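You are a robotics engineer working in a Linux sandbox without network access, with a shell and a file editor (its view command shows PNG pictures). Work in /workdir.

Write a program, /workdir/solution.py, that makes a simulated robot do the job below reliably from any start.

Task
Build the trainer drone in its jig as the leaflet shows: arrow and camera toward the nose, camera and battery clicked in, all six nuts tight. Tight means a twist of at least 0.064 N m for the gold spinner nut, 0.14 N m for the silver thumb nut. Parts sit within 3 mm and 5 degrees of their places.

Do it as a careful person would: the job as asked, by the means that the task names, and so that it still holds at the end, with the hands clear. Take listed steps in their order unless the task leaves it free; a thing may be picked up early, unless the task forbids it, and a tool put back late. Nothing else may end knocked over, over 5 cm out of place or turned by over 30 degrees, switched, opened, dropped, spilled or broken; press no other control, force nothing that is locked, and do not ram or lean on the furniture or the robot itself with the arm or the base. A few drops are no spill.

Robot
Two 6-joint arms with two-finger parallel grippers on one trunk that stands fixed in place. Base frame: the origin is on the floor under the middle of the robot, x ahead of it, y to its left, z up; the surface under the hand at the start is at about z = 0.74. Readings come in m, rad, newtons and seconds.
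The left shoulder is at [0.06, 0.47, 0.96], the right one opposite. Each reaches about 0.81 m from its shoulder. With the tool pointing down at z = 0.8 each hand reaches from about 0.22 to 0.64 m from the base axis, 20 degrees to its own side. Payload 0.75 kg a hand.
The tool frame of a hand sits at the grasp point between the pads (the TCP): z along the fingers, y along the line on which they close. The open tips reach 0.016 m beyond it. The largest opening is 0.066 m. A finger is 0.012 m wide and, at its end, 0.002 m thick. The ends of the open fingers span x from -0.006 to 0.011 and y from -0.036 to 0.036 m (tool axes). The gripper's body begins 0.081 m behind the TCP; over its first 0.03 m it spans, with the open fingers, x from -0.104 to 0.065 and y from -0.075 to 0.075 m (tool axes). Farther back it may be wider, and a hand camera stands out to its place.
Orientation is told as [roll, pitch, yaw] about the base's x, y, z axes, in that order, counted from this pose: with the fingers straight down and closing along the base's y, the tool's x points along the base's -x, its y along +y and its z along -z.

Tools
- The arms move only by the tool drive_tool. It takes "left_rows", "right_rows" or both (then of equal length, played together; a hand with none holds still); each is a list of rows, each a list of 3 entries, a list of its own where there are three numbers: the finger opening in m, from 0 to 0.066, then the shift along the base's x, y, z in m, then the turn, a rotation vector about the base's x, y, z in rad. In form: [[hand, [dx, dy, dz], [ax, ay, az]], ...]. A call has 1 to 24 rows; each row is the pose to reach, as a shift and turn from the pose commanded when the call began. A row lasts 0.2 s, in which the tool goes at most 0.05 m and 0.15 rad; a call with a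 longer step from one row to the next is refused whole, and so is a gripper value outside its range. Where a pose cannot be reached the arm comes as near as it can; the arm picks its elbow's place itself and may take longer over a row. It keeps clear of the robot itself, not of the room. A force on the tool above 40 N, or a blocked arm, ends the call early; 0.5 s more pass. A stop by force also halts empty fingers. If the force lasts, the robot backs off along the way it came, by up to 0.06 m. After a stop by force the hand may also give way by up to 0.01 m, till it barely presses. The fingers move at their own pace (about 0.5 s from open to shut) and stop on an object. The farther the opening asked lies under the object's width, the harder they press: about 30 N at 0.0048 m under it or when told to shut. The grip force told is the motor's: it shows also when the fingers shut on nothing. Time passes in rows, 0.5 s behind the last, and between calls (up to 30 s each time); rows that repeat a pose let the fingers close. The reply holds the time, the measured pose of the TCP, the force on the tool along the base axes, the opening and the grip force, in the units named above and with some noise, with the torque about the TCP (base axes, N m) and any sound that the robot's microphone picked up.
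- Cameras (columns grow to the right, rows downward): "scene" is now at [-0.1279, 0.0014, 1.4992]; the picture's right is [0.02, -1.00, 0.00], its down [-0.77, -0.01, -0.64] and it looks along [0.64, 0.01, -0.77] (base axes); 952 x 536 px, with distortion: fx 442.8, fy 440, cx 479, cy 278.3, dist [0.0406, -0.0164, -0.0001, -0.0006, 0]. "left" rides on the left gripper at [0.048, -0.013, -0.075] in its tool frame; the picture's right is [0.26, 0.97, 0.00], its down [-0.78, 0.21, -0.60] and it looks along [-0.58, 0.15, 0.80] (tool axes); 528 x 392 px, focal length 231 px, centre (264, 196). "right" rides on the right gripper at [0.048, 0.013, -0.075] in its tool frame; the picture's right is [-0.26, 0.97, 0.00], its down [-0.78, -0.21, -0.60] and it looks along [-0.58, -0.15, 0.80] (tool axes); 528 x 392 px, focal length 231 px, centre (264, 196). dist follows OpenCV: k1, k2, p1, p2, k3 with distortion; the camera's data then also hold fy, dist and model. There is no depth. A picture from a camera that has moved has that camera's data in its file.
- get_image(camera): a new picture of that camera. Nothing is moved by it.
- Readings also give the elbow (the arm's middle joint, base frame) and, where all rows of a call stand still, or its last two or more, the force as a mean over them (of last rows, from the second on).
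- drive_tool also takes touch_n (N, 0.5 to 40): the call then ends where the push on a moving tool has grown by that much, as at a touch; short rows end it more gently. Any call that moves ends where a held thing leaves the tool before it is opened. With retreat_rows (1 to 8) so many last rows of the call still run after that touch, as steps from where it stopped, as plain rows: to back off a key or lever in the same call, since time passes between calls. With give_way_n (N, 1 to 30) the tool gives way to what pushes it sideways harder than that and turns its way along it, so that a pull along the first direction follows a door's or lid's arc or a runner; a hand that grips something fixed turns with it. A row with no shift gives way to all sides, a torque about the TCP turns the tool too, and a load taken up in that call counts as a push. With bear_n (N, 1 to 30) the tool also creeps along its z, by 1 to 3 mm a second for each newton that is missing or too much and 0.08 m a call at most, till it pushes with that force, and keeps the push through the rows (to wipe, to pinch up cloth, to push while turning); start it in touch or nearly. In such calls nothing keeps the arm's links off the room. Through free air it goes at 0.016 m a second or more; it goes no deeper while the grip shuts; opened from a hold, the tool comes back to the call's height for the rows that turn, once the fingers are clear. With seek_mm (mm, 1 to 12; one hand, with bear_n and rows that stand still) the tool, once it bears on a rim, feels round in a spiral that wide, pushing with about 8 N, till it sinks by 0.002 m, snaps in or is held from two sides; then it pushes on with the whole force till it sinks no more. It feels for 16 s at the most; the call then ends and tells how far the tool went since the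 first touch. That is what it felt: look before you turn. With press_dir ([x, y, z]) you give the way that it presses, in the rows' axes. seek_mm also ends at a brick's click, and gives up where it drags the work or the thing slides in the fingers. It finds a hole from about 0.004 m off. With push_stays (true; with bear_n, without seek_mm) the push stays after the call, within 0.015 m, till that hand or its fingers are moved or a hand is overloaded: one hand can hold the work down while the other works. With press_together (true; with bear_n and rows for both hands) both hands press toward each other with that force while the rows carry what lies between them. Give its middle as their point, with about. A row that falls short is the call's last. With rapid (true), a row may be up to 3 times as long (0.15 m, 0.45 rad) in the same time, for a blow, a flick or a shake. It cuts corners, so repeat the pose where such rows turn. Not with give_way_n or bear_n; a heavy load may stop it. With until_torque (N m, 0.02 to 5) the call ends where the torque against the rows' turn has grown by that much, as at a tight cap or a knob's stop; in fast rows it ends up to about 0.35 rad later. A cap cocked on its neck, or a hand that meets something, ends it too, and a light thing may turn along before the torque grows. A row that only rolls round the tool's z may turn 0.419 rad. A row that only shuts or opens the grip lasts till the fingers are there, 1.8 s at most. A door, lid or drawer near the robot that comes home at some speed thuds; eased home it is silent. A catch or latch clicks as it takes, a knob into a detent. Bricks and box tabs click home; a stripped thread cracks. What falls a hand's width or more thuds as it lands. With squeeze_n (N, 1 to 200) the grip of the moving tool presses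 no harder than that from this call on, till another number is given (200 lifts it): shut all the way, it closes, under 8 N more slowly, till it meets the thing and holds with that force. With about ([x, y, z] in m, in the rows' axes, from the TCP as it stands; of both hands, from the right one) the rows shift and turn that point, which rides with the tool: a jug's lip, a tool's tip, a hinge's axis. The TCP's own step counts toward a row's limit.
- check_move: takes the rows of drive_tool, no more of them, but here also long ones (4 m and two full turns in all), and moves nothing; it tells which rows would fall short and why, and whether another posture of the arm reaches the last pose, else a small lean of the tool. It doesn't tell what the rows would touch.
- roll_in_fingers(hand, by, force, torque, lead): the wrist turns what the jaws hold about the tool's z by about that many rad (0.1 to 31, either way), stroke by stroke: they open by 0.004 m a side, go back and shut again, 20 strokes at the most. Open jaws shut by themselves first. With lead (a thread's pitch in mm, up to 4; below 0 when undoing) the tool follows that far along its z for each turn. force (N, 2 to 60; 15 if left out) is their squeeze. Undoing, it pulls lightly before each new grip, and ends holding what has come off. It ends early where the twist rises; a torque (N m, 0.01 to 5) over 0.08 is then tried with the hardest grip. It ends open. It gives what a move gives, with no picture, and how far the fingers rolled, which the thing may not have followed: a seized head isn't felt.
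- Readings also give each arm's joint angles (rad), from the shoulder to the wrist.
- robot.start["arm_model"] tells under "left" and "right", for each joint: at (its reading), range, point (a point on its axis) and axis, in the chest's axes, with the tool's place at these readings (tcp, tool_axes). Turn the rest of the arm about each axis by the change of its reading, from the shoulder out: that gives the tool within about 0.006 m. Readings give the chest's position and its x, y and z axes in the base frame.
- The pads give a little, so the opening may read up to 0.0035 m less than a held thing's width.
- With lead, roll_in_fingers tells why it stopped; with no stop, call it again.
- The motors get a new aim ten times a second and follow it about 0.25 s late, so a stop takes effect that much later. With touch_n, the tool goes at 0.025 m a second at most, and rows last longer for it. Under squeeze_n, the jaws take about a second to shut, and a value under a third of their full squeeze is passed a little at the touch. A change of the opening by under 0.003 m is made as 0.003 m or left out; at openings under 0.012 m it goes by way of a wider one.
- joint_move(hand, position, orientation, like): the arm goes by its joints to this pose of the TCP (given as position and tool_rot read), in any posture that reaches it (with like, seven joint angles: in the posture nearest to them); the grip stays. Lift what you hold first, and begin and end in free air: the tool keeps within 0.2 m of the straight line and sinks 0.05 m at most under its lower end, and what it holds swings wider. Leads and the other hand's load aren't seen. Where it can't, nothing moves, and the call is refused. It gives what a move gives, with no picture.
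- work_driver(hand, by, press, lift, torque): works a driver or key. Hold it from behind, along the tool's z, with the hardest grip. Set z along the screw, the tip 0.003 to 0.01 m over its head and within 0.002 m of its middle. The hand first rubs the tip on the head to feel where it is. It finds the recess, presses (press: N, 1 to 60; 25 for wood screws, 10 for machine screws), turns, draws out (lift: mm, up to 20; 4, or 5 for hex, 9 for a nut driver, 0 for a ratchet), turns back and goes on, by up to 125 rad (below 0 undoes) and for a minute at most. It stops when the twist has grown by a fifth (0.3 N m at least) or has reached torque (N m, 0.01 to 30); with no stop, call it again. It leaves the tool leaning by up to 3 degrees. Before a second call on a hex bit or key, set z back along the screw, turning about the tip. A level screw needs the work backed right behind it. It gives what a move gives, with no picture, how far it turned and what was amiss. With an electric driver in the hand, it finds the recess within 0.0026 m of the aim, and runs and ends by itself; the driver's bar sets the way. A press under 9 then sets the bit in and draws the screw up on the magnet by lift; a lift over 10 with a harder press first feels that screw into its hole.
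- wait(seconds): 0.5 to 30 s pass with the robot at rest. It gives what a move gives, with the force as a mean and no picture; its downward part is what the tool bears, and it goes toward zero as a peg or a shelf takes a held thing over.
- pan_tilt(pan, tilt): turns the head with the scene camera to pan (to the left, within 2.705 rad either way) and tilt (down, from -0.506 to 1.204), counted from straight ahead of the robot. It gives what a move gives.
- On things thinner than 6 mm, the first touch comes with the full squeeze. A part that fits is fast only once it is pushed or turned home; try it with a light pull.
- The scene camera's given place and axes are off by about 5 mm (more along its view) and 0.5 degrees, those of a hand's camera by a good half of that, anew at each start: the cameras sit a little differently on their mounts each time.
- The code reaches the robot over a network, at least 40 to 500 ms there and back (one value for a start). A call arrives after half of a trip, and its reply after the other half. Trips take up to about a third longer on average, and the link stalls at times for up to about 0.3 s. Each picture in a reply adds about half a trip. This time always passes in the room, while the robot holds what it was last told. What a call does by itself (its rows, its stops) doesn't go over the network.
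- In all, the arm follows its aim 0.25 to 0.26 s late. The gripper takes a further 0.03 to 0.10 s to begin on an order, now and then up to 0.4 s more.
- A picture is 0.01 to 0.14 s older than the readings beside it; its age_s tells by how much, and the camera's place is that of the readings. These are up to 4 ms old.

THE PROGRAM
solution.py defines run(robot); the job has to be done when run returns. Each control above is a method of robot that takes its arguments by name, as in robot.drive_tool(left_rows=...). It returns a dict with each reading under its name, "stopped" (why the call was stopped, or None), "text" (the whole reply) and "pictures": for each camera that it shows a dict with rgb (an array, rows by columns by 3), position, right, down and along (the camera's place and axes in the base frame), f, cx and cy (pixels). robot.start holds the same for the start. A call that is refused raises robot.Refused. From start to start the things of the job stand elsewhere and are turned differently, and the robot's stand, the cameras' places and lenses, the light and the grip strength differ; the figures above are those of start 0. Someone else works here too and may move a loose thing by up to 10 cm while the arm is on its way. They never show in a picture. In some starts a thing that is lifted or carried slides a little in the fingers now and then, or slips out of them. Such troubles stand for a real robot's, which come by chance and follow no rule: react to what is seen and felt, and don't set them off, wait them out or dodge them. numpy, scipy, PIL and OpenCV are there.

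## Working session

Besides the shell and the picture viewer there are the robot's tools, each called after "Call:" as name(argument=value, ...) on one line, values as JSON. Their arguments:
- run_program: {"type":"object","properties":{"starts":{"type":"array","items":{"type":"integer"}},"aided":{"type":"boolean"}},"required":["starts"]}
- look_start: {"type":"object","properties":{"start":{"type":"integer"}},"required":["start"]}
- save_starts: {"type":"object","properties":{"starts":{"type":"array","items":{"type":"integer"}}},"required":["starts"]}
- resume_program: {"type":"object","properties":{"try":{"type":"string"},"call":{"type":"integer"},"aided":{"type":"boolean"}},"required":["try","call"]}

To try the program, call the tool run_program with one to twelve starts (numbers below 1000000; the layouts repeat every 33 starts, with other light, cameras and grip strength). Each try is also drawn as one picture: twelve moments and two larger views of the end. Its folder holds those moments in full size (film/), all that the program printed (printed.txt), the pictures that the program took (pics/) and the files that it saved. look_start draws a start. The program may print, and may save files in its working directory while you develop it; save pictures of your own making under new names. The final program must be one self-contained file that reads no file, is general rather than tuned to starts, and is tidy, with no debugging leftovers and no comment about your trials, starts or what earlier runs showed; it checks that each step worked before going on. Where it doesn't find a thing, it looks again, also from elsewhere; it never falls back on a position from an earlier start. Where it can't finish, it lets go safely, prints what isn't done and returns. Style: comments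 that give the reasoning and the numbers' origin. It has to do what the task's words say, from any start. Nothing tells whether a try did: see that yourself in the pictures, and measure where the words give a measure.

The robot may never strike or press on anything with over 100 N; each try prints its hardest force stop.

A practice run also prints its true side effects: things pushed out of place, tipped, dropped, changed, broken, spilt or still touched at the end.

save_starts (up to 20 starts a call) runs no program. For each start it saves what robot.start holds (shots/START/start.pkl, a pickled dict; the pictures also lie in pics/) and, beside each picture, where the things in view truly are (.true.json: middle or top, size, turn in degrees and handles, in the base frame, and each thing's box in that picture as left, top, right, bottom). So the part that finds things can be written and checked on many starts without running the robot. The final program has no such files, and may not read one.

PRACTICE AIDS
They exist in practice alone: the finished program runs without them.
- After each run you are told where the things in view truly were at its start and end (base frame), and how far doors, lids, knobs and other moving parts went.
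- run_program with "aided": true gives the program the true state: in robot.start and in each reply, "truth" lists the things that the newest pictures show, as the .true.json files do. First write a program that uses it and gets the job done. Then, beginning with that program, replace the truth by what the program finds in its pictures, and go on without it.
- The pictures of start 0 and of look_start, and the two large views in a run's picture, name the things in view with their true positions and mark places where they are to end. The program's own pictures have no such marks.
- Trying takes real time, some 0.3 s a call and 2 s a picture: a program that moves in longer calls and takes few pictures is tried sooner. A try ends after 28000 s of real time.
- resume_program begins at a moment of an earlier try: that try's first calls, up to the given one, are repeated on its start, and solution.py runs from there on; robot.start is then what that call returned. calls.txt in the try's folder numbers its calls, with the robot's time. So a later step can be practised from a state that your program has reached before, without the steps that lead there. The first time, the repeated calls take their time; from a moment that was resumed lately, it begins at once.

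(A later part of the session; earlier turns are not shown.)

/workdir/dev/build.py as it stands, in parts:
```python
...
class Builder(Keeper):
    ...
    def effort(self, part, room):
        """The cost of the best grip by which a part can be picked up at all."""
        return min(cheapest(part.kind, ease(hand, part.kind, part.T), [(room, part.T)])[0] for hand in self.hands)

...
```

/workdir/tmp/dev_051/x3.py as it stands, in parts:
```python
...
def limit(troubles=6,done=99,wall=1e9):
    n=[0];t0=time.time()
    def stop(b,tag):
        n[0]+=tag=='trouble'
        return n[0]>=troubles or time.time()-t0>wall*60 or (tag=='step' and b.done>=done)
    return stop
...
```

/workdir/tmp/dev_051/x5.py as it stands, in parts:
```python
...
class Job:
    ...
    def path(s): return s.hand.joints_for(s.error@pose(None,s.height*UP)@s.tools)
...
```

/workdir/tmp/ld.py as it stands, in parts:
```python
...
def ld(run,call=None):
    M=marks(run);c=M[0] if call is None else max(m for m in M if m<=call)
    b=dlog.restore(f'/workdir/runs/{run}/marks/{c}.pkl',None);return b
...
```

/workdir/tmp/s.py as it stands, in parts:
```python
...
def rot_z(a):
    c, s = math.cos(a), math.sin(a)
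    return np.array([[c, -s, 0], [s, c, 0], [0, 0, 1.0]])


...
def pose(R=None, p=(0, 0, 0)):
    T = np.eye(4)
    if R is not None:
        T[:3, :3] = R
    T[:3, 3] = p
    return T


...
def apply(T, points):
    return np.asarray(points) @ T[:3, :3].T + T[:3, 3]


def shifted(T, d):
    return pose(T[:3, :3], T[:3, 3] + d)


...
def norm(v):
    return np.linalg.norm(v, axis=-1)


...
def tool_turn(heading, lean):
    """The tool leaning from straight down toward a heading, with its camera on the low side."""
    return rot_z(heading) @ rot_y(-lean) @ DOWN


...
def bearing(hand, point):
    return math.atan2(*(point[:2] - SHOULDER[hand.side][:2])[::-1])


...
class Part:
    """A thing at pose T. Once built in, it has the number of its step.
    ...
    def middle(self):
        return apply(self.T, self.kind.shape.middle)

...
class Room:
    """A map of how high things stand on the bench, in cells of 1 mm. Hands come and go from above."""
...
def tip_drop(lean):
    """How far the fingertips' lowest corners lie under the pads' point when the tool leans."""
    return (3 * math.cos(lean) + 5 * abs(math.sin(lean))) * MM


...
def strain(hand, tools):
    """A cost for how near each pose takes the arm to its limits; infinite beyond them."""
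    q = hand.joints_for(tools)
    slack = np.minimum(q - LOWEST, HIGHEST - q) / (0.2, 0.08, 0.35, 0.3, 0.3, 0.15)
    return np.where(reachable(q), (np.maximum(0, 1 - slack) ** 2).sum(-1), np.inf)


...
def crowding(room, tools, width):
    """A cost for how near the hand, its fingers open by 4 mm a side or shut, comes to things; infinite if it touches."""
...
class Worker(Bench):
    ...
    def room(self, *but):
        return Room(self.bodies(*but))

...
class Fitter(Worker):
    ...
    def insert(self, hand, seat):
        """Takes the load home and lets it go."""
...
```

```bash
cd /workdir/tmp; cat > t127.py <<'EOF'
from ld import *
for run,c in [('051_start146',1400),('051_start150',1400),('042_start130',1200)]:
    b=ld(run,c)
    P=[p for p in b.loose if p.kind is SPINNER];p=min(P,key=lambda p:norm(p.middle-b.jig[:3,3]))
    print(run,'jig',b.jig[:3,3],'nut',p.middle,'rel',apply(inv(b.jig),p.middle)*1e3,'axis',p.T[:3,2],'built',len(b.built))
    props=[q for q in b.built if q.kind in PROPS]
    near=sorted(props,key=lambda q:norm(q.middle-p.middle))
    print(' all',b.effort(p,b.room(p)),'no near prop',b.effort(p,b.room(p,*near[:1])),'no props',b.effort(p,b.room(p,*props)),'jig only',b.effort(p,Room([b.fixtures[0].body])),'free',b.effort(p,Room([])),
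      'no leaflet',b.effort(p,b.room(p,*[f for f in b.fixtures if f.kind is LEAFLET])))
    for d in (0.03,0.06,0.09):
        print('  ',d,[round(min(99,b.effort(Part(p.kind,shifted(p.T,d*rot_z(a)[:,0])),b.room(p))),1) for a in np.radians(range(0,360,30))])
EOF
python t127.py 2>&1 | sed 's/np.float64//g' | cut -c1-220; grep -c poke ../runs/051_start1{46,50}/out.txt;  grep "poke\|spin " ../runs/051_start1{46,50}/out.txt | cut -c1-170 | head -12
```

```text
051_start146 jig [ 0.558 -0.049  0.74 ] nut [0.411 0.083 0.748] rel [-146.773  132.017    8.357] axis [ 0.427  0.904 -0.002] built 16
 all 1.708607489551475 no near prop 0.04979913137861208 no props 0.04979913137861208 jig only 0.04979913137861208 free 0.04979913137861208 no leaflet 1.708607489551475
   0.03 [99, 99, (0.7), (0.2), (0.1), (0.1), (0.1), (0.5), (2.7), 99, 99, 99]
   0.06 [99, (1.4), (0.1), (0.0), (0.0), (0.0), (0.0), (0.0), (0.3), 99, 99, 99]
   0.09 [99, (0.0), (0.0), (0.0), (0.0), (0.0), (0.0), (0.0), (0.1), 99, 99, 99]
051_start150 jig [0.502 0.05  0.74 ] nut [0.64  0.122 0.749] rel [138.618  71.376   8.504] axis [-0.214  0.961  0.176] built 16
 all inf no near prop inf no props inf jig only 1.4716880742972362 free 0.5071796825098418 no leaflet inf
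   0.03 [99, 99, 99, 99, 99, 99, 99, 99, 99, 99, 99, 99]
   0.06 [99, 99, 99, 99, 99, 99, 99, 99, 99, 99, 99, 99]
   0.09 [99, 99, (2.1), (0.3), (0.3), 99, 99, 99, 99, 99, 99, 99]
042_start130 jig [ 0.508 -0.149  0.74 ] nut [ 0.491 -0.005  0.746] rel [-17.409 144.016   6.317] axis [-0.839  0.544 -0.001] built 10
 all 0.13897890158672283 no near prop 0.13897890158672283 no props 0.13897890158672283 jig only 0.13897890158672283 free 0.13897890158672283 no leaflet 0.13897890158672283
   0.03 [(0.2), (0.2), (0.2), (0.1), (0.1), (0.1), (0.1), (1.3), 99, 99, (3.8), (1.5)]
   0.06 [(0.6), (2.2), (0.8), (0.6), (0.1), (0.1), (0.1), 99, 99, 99, 99, 99]
   0.09 [99, 99, 99, 99, 99, (2.6), (0.2), 99, 99, 99, 99, 99]
../runs/051_start146/out.txt:1
../runs/051_start150/out.txt:0
../runs/051_start146/out.txt:1314 spin [9 9 9 9 9 9 9 9 9 9 9 9]
../runs/051_start146/out.txt:1324 spin [9 9 9 9 9 9 9 9 9 9 9 9]
../runs/051_start146/out.txt:1334 spin [9 9 9 9 9 9 9 9 9 9 9 9]
../runs/051_start146/out.txt:1344 spin [9 9 9 9 9 9 9 9 9 9 9 9]
../runs/051_start146/out.txt:1354 spin [9 9 9 9 9 9 9 9 9 9 9 9]
../runs/051_start146/out.txt:1364 spin [9 9 9 9 9 9 9 9 9 9 9 9]
../runs/051_start146/out.txt:1374 spin [9 9 9 9 9 9 9 9 9 9 9 9]
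../runs/051_start146/out.txt:1374 poke left 3.39 [ 0.57  -0.006  0.765] [0.587 0.024 0.765]
../runs/051_start146/out.txt:1402 spin [9 9 9 9 9 9 9 9 9 9 9 9]
../runs/051_start146/out.txt:1412 spin [9 9 9 9 9 9 9 9 9 9 9 9]
../runs/051_start146/out.txt:1422 spin [9 9 9 9 9 9 9 9 9 9 9 9]
../runs/051_start146/out.txt:1432 spin [9 9 9 9 9 9 9 9 9 9 9 9]
```

```bash
cd /workdir/tmp; cat > t128.py <<'EOF'
from ld import *
import time
def feasible(b,paths,room,turns=(0,.3,-.3),leans=np.arange(0,1.2,.08)):
    best=(np.inf,)
    for (cost,points),hand,lean,turn in itertools.product(paths,b.hands,leans,turns):
        R=tool_turn(bearing(hand,points[0])+turn,lean)
        tools=np.array([pose(R,point+tip_drop(lean)*UP-R@PAD) for point in points])
        cost+=strain(hand,tools).max()+abs(lean)+abs(turn)
        if cost<best[0]: best=min(best,(cost+crowding(room,tools,np.full(len(tools),-6*MM)).max(),hand.side,lean,turn),key=lambda o:o[0])
    return best
for run,c,xy in [('051_start146',1400,(.58,.01)),('051_start150',1400,(.64,.12))]:
    b=ld(run,c)
    p=min([p for p in b.loose if p.kind is SPINNER],key=lambda p:norm(p.middle[:2]-xy))
    for q in b.built: q.spins=False
    props=[q for q in b.built if q.kind in PROPS]
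    print(run,apply(inv(b.jig),p.middle)*1e3,p.T[:3,2],'effort',b.effort(p,b.room(p)),b.effort(p,b.room(p,*props)))
    for name,room in(('props',b.room(p)),('bare',b.room(p,*props))):
      corners=apply(p.T,p.kind.shape.a);out=[]
      for a in range(0,360,30):
        way=rot_z(math.radians(a))[:,0];start=-((p.middle-corners)@way).max()-9*MM
        line=p.middle*(1,1,0)+np.outer(np.linspace(start,start+.035,8),way)
        paths=[(0,line+(corners[:,2].min()+s*np.ptp(corners[:,2]))*UP) for s in(.4,)]
        f=feasible(b,paths,room,(0,.4,-.4,.8,-.8,1.2,-1.2,1.57,-1.57),np.arange(-.6,1.2,.12))
        if np.isfinite(f[0]): out.append((a,round(float(f[0]),1),f[1][0],round(float(f[2]),2),f[3],[round(float(min(99,b.effort(Part(p.kind,shifted(p.T,d*way)),room))),1) for d in(.03,.06,.1)]))
      print(' ',name,out)
EOF
time python t128.py 2>&1 | cut -c1-700
```

```text
051_start146 [-146.773  132.017    8.357] [ 0.427  0.904 -0.002] effort 1.0642771113069405 0.04979913137861208
  props [(0, 0.9, 'l', 0.36, -0.4, [0.3, 0.1, 1.4]), (30, 0.6, 'l', 0.36, 0, [0.0, 0.0, 0.0]), (60, 2.0, 'l', 0.36, 0, [0.0, 0.0, 0.0]), (150, 2.7, 'l', 0.36, -0.8, [0.1, 0.0, 0.0]), (180, 1.2, 'l', 0.36, -0.8, [0.1, 0.0, 0.0]), (210, 0.9, 'l', 0.36, -0.4, [0.2, 0.0, 0.0]), (240, 2.0, 'l', 0.36, 0, [0.2, 0.0, 0.0]), (330, 2.7, 'l', 0.36, -0.8, [99.0, 99.0, 99.0])]
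  bare [(0, 0.0, 'l', 0.0, 0, [0.1, 0.1, 0.1]), (30, 0.0, 'l', 0.0, 0, [0.0, 0.0, 0.0]), (60, 0.0, 'l', 0.0, 0, [0.0, 0.0, 0.0]), (90, 0.0, 'l', 0.0, 0, [0.0, 0.0, 0.0]), (120, 0.0, 'l', 0.0, 0, [0.0, 0.0, 0.0]), (150, 0.0, 'l', 0.0, 0, [0.0, 0.0, 0.0]), (180, 0.0, 'l', 0.0, 0, [0.0, 0.0, 0.0]), (210, 0.0, 'l', 0.0, 0, [0.0, 0.0, 0.0]), (240, 0.0, 'l', 0.0, 0, [0.0, 0.0, 0.0]), (270, 0.0, 'l', 0.0, 0, [0.0, 0.1, 0.1]), (300, 0.0, 'l', 0.0, 0, [0.1, 99.0, 99.0]), (330, 0.0, 'l', 0.0, 0, [0.7, 99.0, 99.0])]
051_start150 [138.618  71.376   8.504] [-0.214  0.961  0.176] effort inf inf
  props []
  bare []
real	0m4.679s
user	0m4.746s
sys	0m0.110s
```

```bash
cd /workdir; cat > solution.py <<'EOF'
import sys; sys.path.insert(0, '/workdir/dev')
import x3, x13
def then(b):
    tests = {20: 3}
    if int(abs(b.jig[1, 3]) * 1e4) % 3 == 0: tests[9] = 3
    x13.job(19, tests)(b)
def run(robot): x3.run(robot, stop=x3.limit(30, 99, 92), then=then)
EOF
rm -rf tmp/dev_054; cp -r dev tmp/dev_054; python -c "import solution"
```

```text
(no output)
```

Call:
run_program(starts=[157,158,159,160,161,162,163,164,165,166,167,168], aided=true)

```text
start 157: the program ran to its end; ended at 6718 s after 2442 calls; force stops 3, the hardest at 40 N; side effects: none; picture: runs/054_start157/film.png
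truly, at the start (base frame, m): bottom plate middle [0.604, -0.146, 0.767], turned 89.0 degrees; red motor arm middle [0.362, -0.179, 0.76], turned -31.0 degrees; red motor arm middle [0.375, -0.267, 0.76], turned 0.0 degrees; grey motor arm middle [0.363, -0.508, 0.76], turned 70.0 degrees; grey motor arm middle [0.311, -0.361, 0.76], turned 124.0 degrees; clamp plate middle [0.53, -0.251, 0.765], turned -64.0 degrees; autopilot board middle [0.658, 0.063, 0.748], turned 23.0 degrees; battery plate middle [0.637, -0.417, 0.751], turned -74.0 degrees; white propeller middle [0.454, 0.377, 0.764], turned 0.0 degrees; blue propeller middle [0.586, 0.379, 0.764], turned 0.0 degrees; white propeller middle [0.467, 0.24, 0.75], turned -4.0 degrees; blue propeller middle [0.586, 0.243, 0.764], turned 0.0 degrees; yellow camera middle [0.43, -0.325, 0.751], turned 19.0 degrees; silver thumb nut middle [0.654, 0.159, 0.746], turned -90.0 degrees; silver thumb nut middle [0.444, 0.473, 0.746], turned 87.0 degrees; trainer battery middle [0.342, -0.031, 0.756], turned -178.0 degrees
truly, at the end (base frame, m): bottom plate middle [0.493, 0.0, 0.791], turned -90.0 degrees; red motor arm middle [0.451, 0.053, 0.787], turned 136.0 degrees; red motor arm middle [0.452, -0.052, 0.787], turned -136.0 degrees; grey motor arm middle [0.557, -0.053, 0.788], turned -46.0 degrees; grey motor arm middle [0.559, 0.052, 0.788], turned 43.0 degrees; clamp plate middle [0.504, 0.0, 0.787], turned -90.0 degrees; autopilot board middle [0.504, 0.0, 0.783], turned -90.0 degrees; battery plate middle [0.504, 0.0, 0.808], turned -90.0 degrees; white propeller middle [0.428, 0.078, 0.796], turned -33.0 degrees; blue propeller middle [0.429, -0.079, 0.796], turned 25.0 degrees; white propeller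 middle [0.6, -0.076, 0.796], turned 57.0 degrees; blue propeller middle [0.604, 0.075, 0.796], turned -54.0 degrees; yellow camera middle [0.426, 0.0, 0.781], turned -90.0 degrees; silver thumb nut middle [0.557, 0.0, 0.812], turned -102.0 degrees; silver thumb nut middle [0.453, 0.0, 0.812], turned 29.0 degrees; trainer battery middle [0.504, 0.0, 0.822], turned -90.0 degrees

start 158: the program ran to its end; ended at 6264 s after 2345 calls; force stops 1, the hardest at 40 N; side effects: none; picture: runs/054_start158/film.png
truly, at the start (base frame, m): bottom plate middle [0.601, -0.127, 0.772], turned 127.0 degrees; red motor arm middle [0.386, -0.198, 0.76], turned -8.0 degrees; red motor arm middle [0.51, -0.481, 0.76], turned 7.0 degrees; grey motor arm middle [0.294, -0.298, 0.76], turned 42.0 degrees; grey motor arm middle [0.358, -0.429, 0.76], turned 22.0 degrees; clamp plate middle [0.612, -0.288, 0.755], turned -43.0 degrees; autopilot board middle [0.297, 0.118, 0.748], turned -14.0 degrees; battery plate middle [0.461, -0.337, 0.754], turned -89.0 degrees; white propeller middle [0.404, 0.377, 0.764], turned 0.0 degrees; blue propeller middle [0.536, 0.379, 0.764], turned 0.0 degrees; white propeller middle [0.404, 0.21, 0.743], turned 11.0 degrees; blue propeller middle [0.536, 0.243, 0.764], turned 0.0 degrees; yellow camera middle [0.305, -0.046, 0.751], turned -53.0 degrees; silver thumb nut middle [0.357, 0.329, 0.746], turned -118.0 degrees; silver thumb nut middle [0.575, 0.119, 0.746], turned 25.0 degrees; trainer battery middle [0.279, -0.123, 0.756], turned -175.0 degrees
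truly, at the end (base frame, m): bottom plate middle [0.443, 0.0, 0.791], turned -90.0 degrees; red motor arm middle [0.402, 0.052, 0.787], turned 136.0 degrees; red motor arm middle [0.403, -0.053, 0.787], turned -135.0 degrees; grey motor arm middle [0.509, 0.051, 0.787], turned 44.0 degrees; grey motor arm middle [0.508, -0.053, 0.787], turned -45.0 degrees; clamp plate middle [0.455, -0.001, 0.787], turned 90.0 degrees; autopilot board middle [0.455, -0.001, 0.783], turned -90.0 degrees; battery plate middle [0.455, -0.001, 0.808], turned 90.0 degrees; white propeller middle [0.369, 0.101, 0.796], turned 87.0 degrees; blue propeller middle [0.354, -0.087, 0.796], turned 171.0 degrees; white propeller middle [0.532, -0.097, 0.796], turned -138.0 degrees; blue propeller middle [0.548, 0.071, 0.796], turned -79.0 degrees; yellow camera middle [0.377, 0.0, 0.781], turned -90.0 degrees; silver thumb nut middle [0.403, 0.0, 0.812], turned -50.0 degrees; silver thumb nut middle [0.507, 0.0, 0.812], turned -19.0 degrees; trainer battery middle [0.455, -0.001, 0.822], turned 90.0 degrees

start 159: the program ran to its end; ended at 7492 s after 2668 calls; force stops 0; side effects: none; picture: runs/054_start159/film.png
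truly, at the start (base frame, m): bottom plate middle [0.646, -0.389, 0.773], turned -71.0 degrees; red motor arm middle [0.293, -0.311, 0.76], turned -88.0 degrees; red motor arm middle [0.422, -0.446, 0.76], turned 124.0 degrees; grey motor arm middle [0.519, -0.639, 0.76], turned -4.0 degrees; grey motor arm middle [0.309, -0.459, 0.76], turned -87.0 degrees; clamp plate middle [0.507, -0.206, 0.763], turned -106.0 degrees; autopilot board middle [0.498, 0.093, 0.748], turned 172.0 degrees; battery plate middle [0.58, -0.517, 0.755], turned -88.0 degrees; white propeller middle [0.454, 0.277, 0.764], turned 0.0 degrees; blue propeller middle [0.586, 0.279, 0.764], turned 0.0 degrees; white propeller middle [0.454, 0.141, 0.764], turned 0.0 degrees; blue propeller middle [0.586, 0.143, 0.764], turned 0.0 degrees; yellow camera middle [0.405, -0.281, 0.751], turned -172.0 degrees; silver thumb nut middle [0.335, 0.234, 0.746], turned -28.0 degrees; silver thumb nut middle [0.374, 0.048, 0.746], turned -127.0 degrees; trainer battery middle [0.332, -0.185, 0.756], turned 0.0 degrees
truly, at the end (base frame, m): bottom plate middle [0.494, -0.099, 0.791], turned -90.0 degrees; red motor arm middle [0.453, -0.047, 0.787], turned 135.0 degrees; red motor arm middle [0.453, -0.152, 0.787], turned -135.0 degrees; grey motor arm middle [0.559, -0.152, 0.788], turned -45.0 degrees; grey motor arm middle [0.559, -0.047, 0.787], turned 44.0 degrees; clamp plate middle [0.505, -0.1, 0.787], turned 90.0 degrees; autopilot board middle [0.505, -0.1, 0.783], turned -90.0 degrees; battery plate middle [0.505, -0.1, 0.808], turned 90.0 degrees; white propeller middle [0.417, -0.027, 0.796], turned -90.0 degrees; blue propeller middle [0.609, -0.015, 0.796], turned -13.0 degrees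; white propeller middle [0.603, -0.175, 0.796], turned 54.0 degrees; blue propeller middle [0.432, -0.183, 0.796], turned 10.0 degrees; yellow camera middle [0.427, -0.099, 0.781], turned -90.0 degrees; silver thumb nut middle [0.454, -0.099, 0.812], turned 67.0 degrees; trainer battery middle [0.505, -0.1, 0.822], turned 90.0 degrees; gold spinner nut middle [0.418, -0.012, 0.809], turned 34.0 degrees

start 160: the program ran to its end; ended at 7722 s after 2536 calls; force stops 4, the hardest at 40 N; side effects: none; picture: runs/054_start160/film.png
truly, at the start (base frame, m): bottom plate middle [0.566, -0.184, 0.777], turned 112.0 degrees; red motor arm middle [0.436, -0.428, 0.76], turned -57.0 degrees; red motor arm middle [0.401, -0.23, 0.76], turned -1.0 degrees; grey motor arm middle [0.445, -0.299, 0.76], turned -1.0 degrees; grey motor arm middle [0.339, -0.097, 0.76], turned 98.0 degrees; clamp plate middle [0.602, -0.506, 0.755], turned 100.0 degrees; autopilot board middle [0.496, 0.474, 0.748], turned -165.0 degrees; battery plate middle [0.62, -0.301, 0.755], turned -93.0 degrees; white propeller middle [0.504, 0.377, 0.764], turned 0.0 degrees; blue propeller middle [0.636, 0.379, 0.764], turned 0.0 degrees; white propeller middle [0.519, 0.243, 0.75], turned 2.0 degrees; blue propeller middle [0.636, 0.243, 0.764], turned 0.0 degrees; yellow camera middle [0.406, 0.018, 0.751], turned 148.0 degrees; silver thumb nut middle [0.461, 0.138, 0.746], turned 104.0 degrees; silver thumb nut middle [0.39, 0.33, 0.746], turned 129.0 degrees; trainer battery middle [0.418, -0.131, 0.756], turned 24.0 degrees
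truly, at the end (base frame, m): bottom plate middle [0.544, 0.0, 0.791], turned -90.0 degrees; red motor arm middle [0.503, -0.053, 0.787], turned -135.0 degrees; red motor arm middle [0.503, 0.052, 0.787], turned 135.0 degrees; grey motor arm middle [0.607, -0.054, 0.787], turned -47.0 degrees; grey motor arm middle [0.609, 0.052, 0.787], turned 44.0 degrees; clamp plate middle [0.555, 0.0, 0.787], turned 90.0 degrees; autopilot board middle [0.555, 0.0, 0.783], turned -90.0 degrees; battery plate middle [0.555, 0.0, 0.808], turned -90.0 degrees; white propeller middle [0.463, 0.101, 0.796], turned 115.0 degrees; blue propeller middle [0.482, -0.089, 0.796], turned -9.0 degrees; white propeller middle [0.631, -0.102, 0.796], turned -126.0 degrees; blue propeller middle [0.658, 0.082, 0.796], turned -22.0 degrees; yellow camera middle [0.477, 0.0, 0.781], turned -91.0 degrees; silver thumb nut middle [0.608, 0.0, 0.812], turned 126.0 degrees; silver thumb nut middle [0.504, 0.0, 0.812], turned 39.0 degrees; trainer battery middle [0.555, 0.0, 0.822], turned -90.0 degrees

start 161: the program ran to its end; ended at 7026 s after 2689 calls; force stops 3, the hardest at 40 N; side effects: none; picture: runs/054_start161/film.png
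truly, at the start (base frame, m): bottom plate middle [0.604, -0.265, 0.777], turned 81.0 degrees; red motor arm middle [0.353, -0.204, 0.76], turned -23.0 degrees; red motor arm middle [0.392, -0.331, 0.76], turned -89.0 degrees; grey motor arm middle [0.608, -0.547, 0.76], turned 13.0 degrees; grey motor arm middle [0.391, -0.486, 0.76], turned -132.0 degrees; clamp plate middle [0.619, -0.367, 0.763], turned -97.0 degrees; autopilot board middle [0.461, -0.225, 0.748], turned -64.0 degrees; battery plate middle [0.553, -0.469, 0.755], turned -84.0 degrees; white propeller middle [0.454, 0.327, 0.764], turned 0.0 degrees; blue propeller middle [0.586, 0.329, 0.764], turned 0.0 degrees; white propeller middle [0.448, 0.164, 0.747], turned 27.0 degrees; blue propeller middle [0.586, 0.193, 0.764], turned 0.0 degrees; yellow camera middle [0.641, -0.086, 0.751], turned 35.0 degrees; silver thumb nut middle [0.645, 0.092, 0.746], turned -31.0 degrees; silver thumb nut middle [0.349, 0.226, 0.746], turned 61.0 degrees; trainer battery middle [0.358, -0.063, 0.756], turned -168.0 degrees
truly, at the end (base frame, m): bottom plate middle [0.493, -0.05, 0.791], turned -90.0 degrees; red motor arm middle [0.453, 0.003, 0.787], turned 134.0 degrees; red motor arm middle [0.452, -0.103, 0.787], turned -136.0 degrees; grey motor arm middle [0.557, -0.103, 0.787], turned -46.0 degrees; grey motor arm middle [0.559, 0.001, 0.787], turned 43.0 degrees; clamp plate middle [0.505, -0.05, 0.787], turned -90.0 degrees; autopilot board middle [0.504, -0.05, 0.783], turned -90.0 degrees; battery plate middle [0.505, -0.05, 0.808], turned 90.0 degrees; white propeller middle [0.416, 0.024, 0.796], turned -97.0 degrees; blue propeller middle [0.404, -0.145, 0.796], turned -151.0 degrees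; white propeller middle [0.592, -0.153, 0.796], turned -83.0 degrees; blue propeller middle [0.6, 0.049, 0.796], turned 64.0 degrees; yellow camera middle [0.426, -0.05, 0.781], turned -90.0 degrees; silver thumb nut middle [0.557, -0.05, 0.812], turned -167.0 degrees; silver thumb nut middle [0.453, -0.05, 0.812], turned -103.0 degrees; trainer battery middle [0.505, -0.05, 0.822], turned 90.0 degrees

start 162: the program ran to its end; ended at 4212 s after 1834 calls; force stops 0; side effects: tq nut on the floor; picture: runs/054_start162/film.png
truly, at the start (base frame, m): bottom plate middle [0.496, -0.095, 0.776], turned -132.0 degrees; red motor arm middle [0.339, -0.148, 0.76], turned -167.0 degrees; red motor arm middle [0.392, -0.221, 0.76], turned 7.0 degrees; grey motor arm middle [0.374, -0.297, 0.76], turned 8.0 degrees; grey motor arm middle [0.342, -0.461, 0.76], turned 83.0 degrees; clamp plate middle [0.537, -0.435, 0.755], turned 91.0 degrees; autopilot board middle [0.452, 0.2, 0.748], turned -93.0 degrees; battery plate middle [0.618, -0.328, 0.753], turned -94.0 degrees; white propeller middle [0.469, 0.426, 0.75], turned -1.0 degrees; blue propeller middle [0.586, 0.429, 0.764], turned 0.0 degrees; white propeller middle [0.454, 0.291, 0.764], turned 0.0 degrees; blue propeller middle [0.586, 0.293, 0.764], turned 0.0 degrees; yellow camera middle [0.349, 0.364, 0.751], turned 103.0 degrees; silver thumb nut middle [0.328, 0.248, 0.746], turned -58.0 degrees; silver thumb nut middle [0.69, 0.238, 0.746], turned 147.0 degrees; trainer battery middle [0.355, 0.027, 0.756], turned 6.0 degrees
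truly, at the end (base frame, m): bottom plate middle [0.493, 0.05, 0.791], turned -90.0 degrees; red motor arm middle [0.451, 0.102, 0.787], turned 138.0 degrees; red motor arm middle [0.454, -0.004, 0.787], turned -132.0 degrees; grey motor arm middle [0.557, 0.104, 0.787], turned 47.0 degrees; grey motor arm middle [0.559, -0.001, 0.787], turned -43.0 degrees; clamp plate middle [0.505, 0.05, 0.787], turned 90.0 degrees; battery plate middle [0.505, 0.05, 0.808], turned -90.0 degrees; white propeller middle [0.469, 0.426, 0.75], turned -1.0 degrees; blue propeller middle [0.293, -0.03, 0.744], turned -166.0 degrees; white propeller middle [0.375, 0.238, 0.744], turned 88.0 degrees; blue propeller middle [0.336, -0.123, 0.744], turned 60.0 degrees; yellow camera middle [0.426, 0.051, 0.781], turned -91.0 degrees; silver thumb nut middle [0.557, 0.05, 0.813], turned -91.0 degrees; trainer battery middle [0.355, 0.027, 0.756], turned 6.0 degrees; gold spinner nut middle [0.312, 0.419, 0.747], turned -136.0 degrees; gold spinner nut middle [0.348, 0.093, 0.747], turned -158.0 degrees

start 163: the program ran to its end; ended at 7552 s after 2911 calls; force stops 1, the hardest at 40 N; side effects: none; picture: runs/054_start163/film.png
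truly, at the start (base frame, m): bottom plate middle [0.623, -0.377, 0.774], turned -35.0 degrees; red motor arm middle [0.473, -0.284, 0.76], turned -4.0 degrees; red motor arm middle [0.409, -0.355, 0.76], turned 14.0 degrees; grey motor arm middle [0.347, -0.456, 0.76], turned -4.0 degrees; grey motor arm middle [0.376, -0.528, 0.76], turned 2.0 degrees; clamp plate middle [0.399, -0.653, 0.755], turned 86.0 degrees; autopilot board middle [0.354, -0.096, 0.748], turned -104.0 degrees; battery plate middle [0.557, -0.563, 0.755], turned -87.0 degrees; white propeller middle [0.454, 0.227, 0.764], turned 0.0 degrees; blue propeller middle [0.586, 0.229, 0.764], turned 0.0 degrees; white propeller middle [0.454, 0.091, 0.764], turned 0.0 degrees; blue propeller middle [0.586, 0.093, 0.764], turned 0.0 degrees; yellow camera middle [0.431, -0.01, 0.751], turned -116.0 degrees; silver thumb nut middle [0.299, 0.019, 0.746], turned 94.0 degrees; trainer battery middle [0.35, -0.265, 0.756], turned -63.0 degrees; gold spinner nut middle [0.378, -0.002, 0.747], turned 7.0 degrees
truly, at the end (base frame, m): bottom plate middle [0.493, -0.15, 0.791], turned -90.0 degrees; red motor arm middle [0.452, -0.097, 0.788], turned 134.0 degrees; red motor arm middle [0.453, -0.203, 0.788], turned -134.0 degrees; grey motor arm middle [0.558, -0.098, 0.787], turned 44.0 degrees; grey motor arm middle [0.558, -0.202, 0.787], turned -45.0 degrees; clamp plate middle [0.506, -0.15, 0.787], turned 90.0 degrees; battery plate middle [0.505, -0.15, 0.808], turned 90.0 degrees; white propeller middle [0.605, -0.246, 0.796], turned -31.0 degrees; blue propeller middle [0.597, -0.049, 0.796], turned 72.0 degrees; white propeller middle [0.43, -0.052, 0.796], turned 42.0 degrees; blue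 propeller middle [0.412, -0.251, 0.796], turned -120.0 degrees; yellow camera middle [0.427, -0.149, 0.781], turned -90.0 degrees; silver thumb nut middle [0.453, -0.15, 0.812], turned 2.0 degrees; silver thumb nut middle [0.557, -0.15, 0.812], turned -168.0 degrees; trainer battery middle [0.505, -0.15, 0.822], turned 90.0 degrees; gold spinner nut middle [0.593, -0.237, 0.809], turned -130.0 degrees

start 164: the program ran to its end; ended at 7398 s after 2580 calls; force stops 6, the hardest at 40 N; side effects: tq battery is still touched; picture: runs/054_start164/film.png
truly, at the start (base frame, m): bottom plate middle [0.504, -0.223, 0.774], turned 114.0 degrees; red motor arm middle [0.346, -0.271, 0.76], turned -1.0 degrees; red motor arm middle [0.39, -0.346, 0.76], turned 31.0 degrees; grey motor arm middle [0.349, -0.449, 0.76], turned -21.0 degrees; grey motor arm middle [0.454, -0.594, 0.76], turned 107.0 degrees; clamp plate middle [0.538, -0.376, 0.765], turned 114.0 degrees; autopilot board middle [0.467, 0.053, 0.748], turned 77.0 degrees; battery plate middle [0.56, -0.473, 0.755], turned -87.0 degrees; white propeller middle [0.454, 0.277, 0.764], turned 0.0 degrees; blue propeller middle [0.586, 0.279, 0.764], turned 0.0 degrees; white propeller middle [0.454, 0.141, 0.764], turned 0.0 degrees; blue propeller middle [0.607, 0.151, 0.747], turned 7.0 degrees; yellow camera middle [0.376, -0.123, 0.751], turned 24.0 degrees; silver thumb nut middle [0.311, 0.044, 0.746], turned 158.0 degrees; silver thumb nut middle [0.376, 0.111, 0.746], turned 162.0 degrees; trainer battery middle [0.362, -0.198, 0.756], turned -9.0 degrees
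truly, at the end (base frame, m): bottom plate middle [0.477, -0.094, 0.795], turned -84.0 degrees; red motor arm middle [0.43, -0.047, 0.793], turned 142.0 degrees; red motor arm middle [0.441, -0.15, 0.795], turned -131.0 degrees; grey motor arm middle [0.536, -0.036, 0.788], turned 50.0 degrees; grey motor arm middle [0.547, -0.14, 0.789], turned -39.0 degrees; clamp plate middle [0.489, -0.093, 0.791], turned 96.0 degrees; battery plate middle [0.49, -0.093, 0.812], turned -84.0 degrees; white propeller middle [0.397, -0.029, 0.803], turned -66.0 degrees; blue propeller middle [0.408, -0.173, 0.805], turned 88.0 degrees; white propeller middle [0.593, -0.158, 0.795], turned 63.0 degrees; blue propeller middle [0.583, 0.003, 0.793], turned 3.0 degrees; yellow camera middle [0.411, -0.101, 0.788], turned -84.0 degrees; silver thumb nut middle [0.439, -0.098, 0.819], turned 89.0 degrees; silver thumb nut middle [0.542, -0.088, 0.813], turned -39.0 degrees; trainer battery middle [0.491, -0.092, 0.826], turned -84.0 degrees; gold spinner nut middle [0.41, -0.187, 0.819], turned -35.0 degrees

start 165: the program ran to its end; ended at 5960 s after 2253 calls; force stops 2, the hardest at 41 N; side effects: none; picture: runs/054_start165/film.png
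truly, at the start (base frame, m): bottom plate middle [0.665, -0.164, 0.767], turned -176.0 degrees; red motor arm middle [0.364, -0.246, 0.76], turned -1.0 degrees; red motor arm middle [0.363, -0.144, 0.76], turned 82.0 degrees; grey motor arm middle [0.422, -0.346, 0.76], turned 76.0 degrees; grey motor arm middle [0.367, -0.516, 0.76], turned 72.0 degrees; clamp plate middle [0.533, -0.26, 0.765], turned -58.0 degrees; autopilot board middle [0.345, -0.029, 0.748], turned -146.0 degrees; battery plate middle [0.642, -0.459, 0.751], turned -84.0 degrees; white propeller middle [0.454, 0.327, 0.764], turned 0.0 degrees; blue propeller middle [0.586, 0.329, 0.764], turned 0.0 degrees; white propeller middle [0.454, 0.191, 0.764], turned 0.0 degrees; blue propeller middle [0.573, 0.206, 0.75], turned 6.0 degrees; yellow camera middle [0.354, 0.055, 0.751], turned 157.0 degrees; silver thumb nut middle [0.408, 0.092, 0.746], turned 147.0 degrees; silver thumb nut middle [0.522, 0.429, 0.746], turned -35.0 degrees; trainer battery middle [0.323, -0.381, 0.756], turned 45.0 degrees
truly, at the end (base frame, m): bottom plate middle [0.494, -0.049, 0.791], turned -90.0 degrees; red motor arm middle [0.453, -0.101, 0.787], turned -136.0 degrees; red motor arm middle [0.453, 0.003, 0.787], turned 134.0 degrees; grey motor arm middle [0.56, 0.003, 0.787], turned 44.0 degrees; grey motor arm middle [0.559, -0.102, 0.788], turned -45.0 degrees; clamp plate middle [0.505, -0.049, 0.787], turned -90.0 degrees; autopilot board middle [0.505, -0.049, 0.783], turned -90.0 degrees; battery plate middle [0.505, -0.049, 0.808], turned -90.0 degrees; white propeller middle [0.424, 0.025, 0.796], turned -64.0 degrees; blue propeller middle [0.419, -0.121, 0.796], turned 81.0 degrees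; white propeller middle [0.605, -0.146, 0.796], turned -33.0 degrees; blue propeller middle [0.58, 0.036, 0.796], turned 178.0 degrees; yellow camera middle [0.427, -0.049, 0.781], turned -90.0 degrees; silver thumb nut middle [0.558, -0.049, 0.812], turned 109.0 degrees; silver thumb nut middle [0.454, -0.049, 0.812], turned 123.0 degrees; trainer battery middle [0.505, -0.049, 0.822], turned -90.0 degrees

start 166: the program ran to its end; ended at 5497 s after 2121 calls; force stops 5, the hardest at 40 N; side effects: none; picture: runs/054_start166/film.png
truly, at the start (base frame, m): bottom plate middle [0.621, 0.098, 0.767], turned 166.0 degrees; red motor arm middle [0.341, -0.112, 0.76], turned 0.0 degrees; red motor arm middle [0.311, -0.165, 0.76], turned 4.0 degrees; grey motor arm middle [0.291, -0.249, 0.76], turned -1.0 degrees; grey motor arm middle [0.438, -0.407, 0.76], turned -73.0 degrees; clamp plate middle [0.526, -0.166, 0.765], turned -86.0 degrees; autopilot board middle [0.275, 0.024, 0.748], turned -179.0 degrees; battery plate middle [0.572, -0.276, 0.753], turned -117.0 degrees; white propeller middle [0.403, 0.477, 0.764], turned 0.0 degrees; blue propeller middle [0.535, 0.479, 0.764], turned 0.0 degrees; white propeller middle [0.396, 0.364, 0.75], turned 16.0 degrees; blue propeller middle [0.536, 0.343, 0.764], turned 0.0 degrees; yellow camera middle [0.41, 0.234, 0.751], turned -64.0 degrees; silver thumb nut middle [0.399, 0.528, 0.746], turned -5.0 degrees; silver thumb nut middle [0.424, 0.29, 0.746], turned 68.0 degrees; trainer battery middle [0.582, -0.062, 0.756], turned 116.0 degrees
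truly, at the end (base frame, m): bottom plate middle [0.443, 0.1, 0.791], turned -90.0 degrees; red motor arm middle [0.402, 0.151, 0.787], turned 136.0 degrees; red motor arm middle [0.402, 0.048, 0.787], turned -136.0 degrees; grey motor arm middle [0.509, 0.152, 0.787], turned 44.0 degrees; grey motor arm middle [0.508, 0.046, 0.787], turned -46.0 degrees; clamp plate middle [0.455, 0.1, 0.787], turned -90.0 degrees; autopilot board middle [0.455, 0.1, 0.783], turned -90.0 degrees; battery plate middle [0.455, 0.1, 0.808], turned -90.0 degrees; white propeller middle [0.359, 0.199, 0.796], turned 120.0 degrees; blue propeller middle [0.362, 0.028, 0.796], turned 103.0 degrees; white propeller middle [0.529, 0.018, 0.796], turned 157.0 degrees; blue propeller middle [0.557, 0.195, 0.796], turned 29.0 degrees; yellow camera middle [0.377, 0.1, 0.781], turned -90.0 degrees; silver thumb nut middle [0.403, 0.1, 0.812], turned -148.0 degrees; silver thumb nut middle [0.507, 0.1, 0.812], turned 14.0 degrees; trainer battery middle [0.455, 0.1, 0.822], turned 90.0 degrees

start 167: the program ran to its end; ended at 7027 s after 2563 calls; force stops 4, the hardest at 40 N; side effects: none; picture: runs/054_start167/film.png
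truly, at the start (base frame, m): bottom plate middle [0.617, -0.247, 0.774], turned 126.0 degrees; red motor arm middle [0.395, -0.292, 0.76], turned -7.0 degrees; red motor arm middle [0.343, -0.364, 0.76], turned -6.0 degrees; grey motor arm middle [0.388, -0.446, 0.76], turned 1.0 degrees; grey motor arm middle [0.473, -0.611, 0.76], turned -6.0 degrees; clamp plate middle [0.642, -0.407, 0.761], turned -91.0 degrees; autopilot board middle [0.339, 0.197, 0.748], turned 117.0 degrees; battery plate middle [0.554, -0.493, 0.755], turned -93.0 degrees; white propeller middle [0.454, 0.277, 0.764], turned 0.0 degrees; blue propeller middle [0.586, 0.279, 0.764], turned 0.0 degrees; white propeller middle [0.454, 0.141, 0.764], turned 0.0 degrees; blue propeller middle [0.586, 0.143, 0.764], turned 0.0 degrees; yellow camera middle [0.265, -0.084, 0.751], turned 161.0 degrees; silver thumb nut middle [0.384, 0.048, 0.746], turned -142.0 degrees; silver thumb nut middle [0.535, 0.058, 0.746], turned -137.0 degrees; trainer battery middle [0.355, -0.038, 0.756], turned 11.0 degrees
truly, at the end (base frame, m): bottom plate middle [0.491, -0.124, 0.795], turned -66.0 degrees; red motor arm middle [0.433, -0.092, 0.793], turned 158.0 degrees; red motor arm middle [0.475, -0.188, 0.793], turned -112.0 degrees; grey motor arm middle [0.527, -0.048, 0.788], turned 71.0 degrees; grey motor arm middle [0.57, -0.149, 0.788], turned -25.0 degrees; clamp plate middle [0.502, -0.119, 0.79], turned -66.0 degrees; autopilot board middle [0.502, -0.119, 0.786], turned -66.0 degrees; battery plate middle [0.503, -0.119, 0.811], turned 114.0 degrees; white propeller middle [0.373, -0.074, 0.804], turned -174.0 degrees; blue propeller middle [0.448, -0.223, 0.803], turned 125.0 degrees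; white propeller middle [0.616, -0.155, 0.794], turned 91.0 degrees; blue propeller middle [0.529, 0.001, 0.795], turned 168.0 degrees; yellow camera middle [0.43, -0.151, 0.788], turned -67.0 degrees; silver thumb nut middle [0.456, -0.139, 0.818], turned -38.0 degrees; silver thumb nut middle [0.551, -0.098, 0.813], turned -162.0 degrees; trainer battery middle [0.483, -0.027, 0.764], turned 71.0 degrees

start 168: the program ran to its end; ended at 5686 s after 2150 calls; force stops 3, the hardest at 40 N; side effects: none; picture: runs/054_start168/film.png
truly, at the start (base frame, m): bottom plate middle [0.612, -0.178, 0.776], turned 140.0 degrees; red motor arm middle [0.389, -0.211, 0.76], turned -4.0 degrees; red motor arm middle [0.357, -0.281, 0.76], turned -1.0 degrees; grey motor arm middle [0.414, -0.35, 0.76], turned -10.0 degrees; grey motor arm middle [0.304, -0.402, 0.76], turned 90.0 degrees; clamp plate middle [0.56, -0.308, 0.765], turned -90.0 degrees; autopilot board middle [0.352, 0.386, 0.748], turned -30.0 degrees; battery plate middle [0.566, -0.411, 0.755], turned -91.0 degrees; white propeller middle [0.454, 0.377, 0.764], turned 0.0 degrees; blue propeller middle [0.586, 0.379, 0.764], turned 0.0 degrees; white propeller middle [0.443, 0.233, 0.767], turned -8.0 degrees; blue propeller middle [0.586, 0.243, 0.764], turned 0.0 degrees; yellow camera middle [0.487, -0.15, 0.751], turned 83.0 degrees; silver thumb nut middle [0.42, 0.426, 0.746], turned -41.0 degrees; silver thumb nut middle [0.311, 0.325, 0.746], turned -23.0 degrees; trainer battery middle [0.336, -0.149, 0.756], turned -101.0 degrees
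truly, at the end (base frame, m): bottom plate middle [0.493, 0.0, 0.791], turned -90.0 degrees; red motor arm middle [0.452, 0.053, 0.787], turned 135.0 degrees; red motor arm middle [0.452, -0.052, 0.787], turned -135.0 degrees; grey motor arm middle [0.558, 0.052, 0.787], turned 43.0 degrees; grey motor arm middle [0.556, -0.054, 0.787], turned -47.0 degrees; clamp plate middle [0.504, 0.0, 0.787], turned -90.0 degrees; autopilot board middle [0.504, 0.001, 0.783], turned -90.0 degrees; battery plate middle [0.505, 0.0, 0.808], turned 90.0 degrees; white propeller middle [0.577, -0.083, 0.796], turned 157.0 degrees; blue propeller middle [0.408, -0.099, 0.796], turned -132.0 degrees; white propeller middle [0.423, 0.075, 0.796], turned -63.0 degrees; blue propeller middle [0.59, 0.1, 0.796], turned 103.0 degrees; yellow camera middle [0.426, 0.001, 0.781], turned -90.0 degrees; silver thumb nut middle [0.453, 0.0, 0.812], turned 53.0 degrees; silver thumb nut middle [0.557, 0.0, 0.812], turned 168.0 degrees; trainer battery middle [0.505, 0.0, 0.822], turned 90.0 degrees
```

```bash
cd /workdir; for r in runs/054_start1*; do echo "$(basename $r | cut -c10-) $(grep -h FINISHED $r/out.txt) | $(grep -h '^ *[0-9]* END' $r/out.txt | cut -c1-90) | troubles $(grep -c TROUBLE $r/out.txt)"; done; for r in runs/054_start1*; do echo == $(basename $r | cut -c10-); grep -h TROUBLE $r/out.txt | cut -c1-62 | sed 's/TROUBLE the //; s/ hand was stopped: stopped in row.*/ STOP/' | awk '{n=$1; $1=""; if ($0==p) c++; else {if (p) printf "%s%s; ", q, (c>1?" x"c:""); q=n $0; c=1}; p=$0} END{print q, (c>1?" x"c:"")}' | cut -c1-600; done
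```

```text
157 2337 FINISHED []
2442 FINISHED [] | 2442 END rss 361 cpu 294.94 clock 6717.50 wall 5126.42 | troubles 4
158 2245 FINISHED []
2345 FINISHED [] | 2345 END rss 343 cpu 305.38 clock 6263.90 wall 4778.42 | troubles 4
159 2574 FINISHED []
2668 FINISHED [] | 2668 END rss 345 cpu 381.34 clock 7492.00 wall 5955.52 | troubles 10
160 2466 FINISHED []
2536 FINISHED [] | 2536 END rss 356 cpu 278.58 clock 7722.20 wall 6109.28 | troubles 5
161 2594 FINISHED []
2689 FINISHED [] | 2689 END rss 338 cpu 333.92 clock 7026.10 wall 5233.58 | troubles 16
162  | 1834 END rss 344 cpu 739.61 clock 4211.80 wall 2818.46 | troubles 14
163  | 2911 END rss 355 cpu 928.16 clock 7551.60 wall 5713.54 | troubles 17
164 2500 FINISHED [] | 2580 END rss 351 cpu 336.64 clock 7397.90 wall 5632.65 | troubles 7
165 2108 FINISHED []
2253 FINISHED [] | 2253 END rss 342 cpu 273.66 clock 5960.20 wall 4519.55 | troubles 6
166 1973 FINISHED []
2121 FINISHED [] | 2121 END rss 330 cpu 289.24 clock 5497.00 wall 4012.09 | troubles 1
167 2095 FINISHED []
2563 FINISHED [] | 2563 END rss 337 cpu 324.14 clock 7026.70 wall 5416.30 | troubles 8
168 2083 FINISHED []
2150 FINISHED [] | 2150 END rss 337 cpu 282.77 clock 5686.00 wall 4349.26 | troubles 5
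== 157
616 right STOP; 1135 fingers do not get round the battery x2; 2421 left STOP 
== 158
289 red motor arm does not sit right; 789 fingers do not get round the battery plate; 1043 right STOP; 1079 thumb nut has risen 
== 159
205 grey motor arm does not sit right; 233 grey motor arm has tipped in the fingers; 1122 fingers do not get round the blue propeller; 1152 blue propeller cannot be brought there as it x2; 1333 white propeller has tipped in the fingers x3; 1468 left STOP; 1812 spinner nut is not where it should be 
== 160
379 camera has moved; 389 camera is not where it should be; 1312 white propeller has tipped in the fingers; 1699 fingers do not get round the spinner nut; 1863 spinner nut is not down on its seat 
== 161
213 grey motor arm does not sit right; 354 grey motor arm does not go in; 1083 right STOP x3; 1143 thumb nut has risen; 1188 right STOP x5; 1399 fingers missed the white propeller x2; 1562 left STOP; 1612 blue propeller has tipped in the fingers; 1614 left STOP 
== 162
667 left STOP; 696 white propeller cannot be brought there as it; 784 thumb nut is not where it should be; 811 TROUBLE no hand gets at the thumb nut; 828 thumb nut is not where it should be; 1140 thumb nut is nowhere to be seen; 1287 thumb nut is not where it should be; 1538 thumb nut is nowhere to be seen; 1784 TROUBLE no hand gets at the thumb nut  x6
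== 163
259 red motor arm is not where it should be; 470 thumb nut is not where it should be; 631 TROUBLE no hand gets at the thumb nut; 641 thumb nut is not where it should be x3; 1549 thumb nut gives way x4; 1865 left STOP; 2047 spinner nut is not where it should be; 2280 spinner nut is nowhere to be seen; 2311 right STOP  x4
== 164
470 right STOP; 863 thumb nut gives way x2; 1009 right STOP  x4
== 165
204 grey motor arm is not where it should be; 988 blue propeller has tipped in the fingers; 993 left STOP x2; 1064 fingers missed the blue propeller; 1280 spinner nut is not where it should be 
== 166
2077 left STOP 
== 167
290 red motor arm has moved; 300 red motor arm is not where it should be; 550 fingers do not get round the thumb nut; 2244 right STOP x3; 2388 frame does not go back into the jig  x2
== 168
287 red motor arm is not where it should be; 662 TROUBLE no hand gets at the thumb nut; 885 fingers do not get round the thumb nut; 1229 fingers missed the white propeller  x2
```

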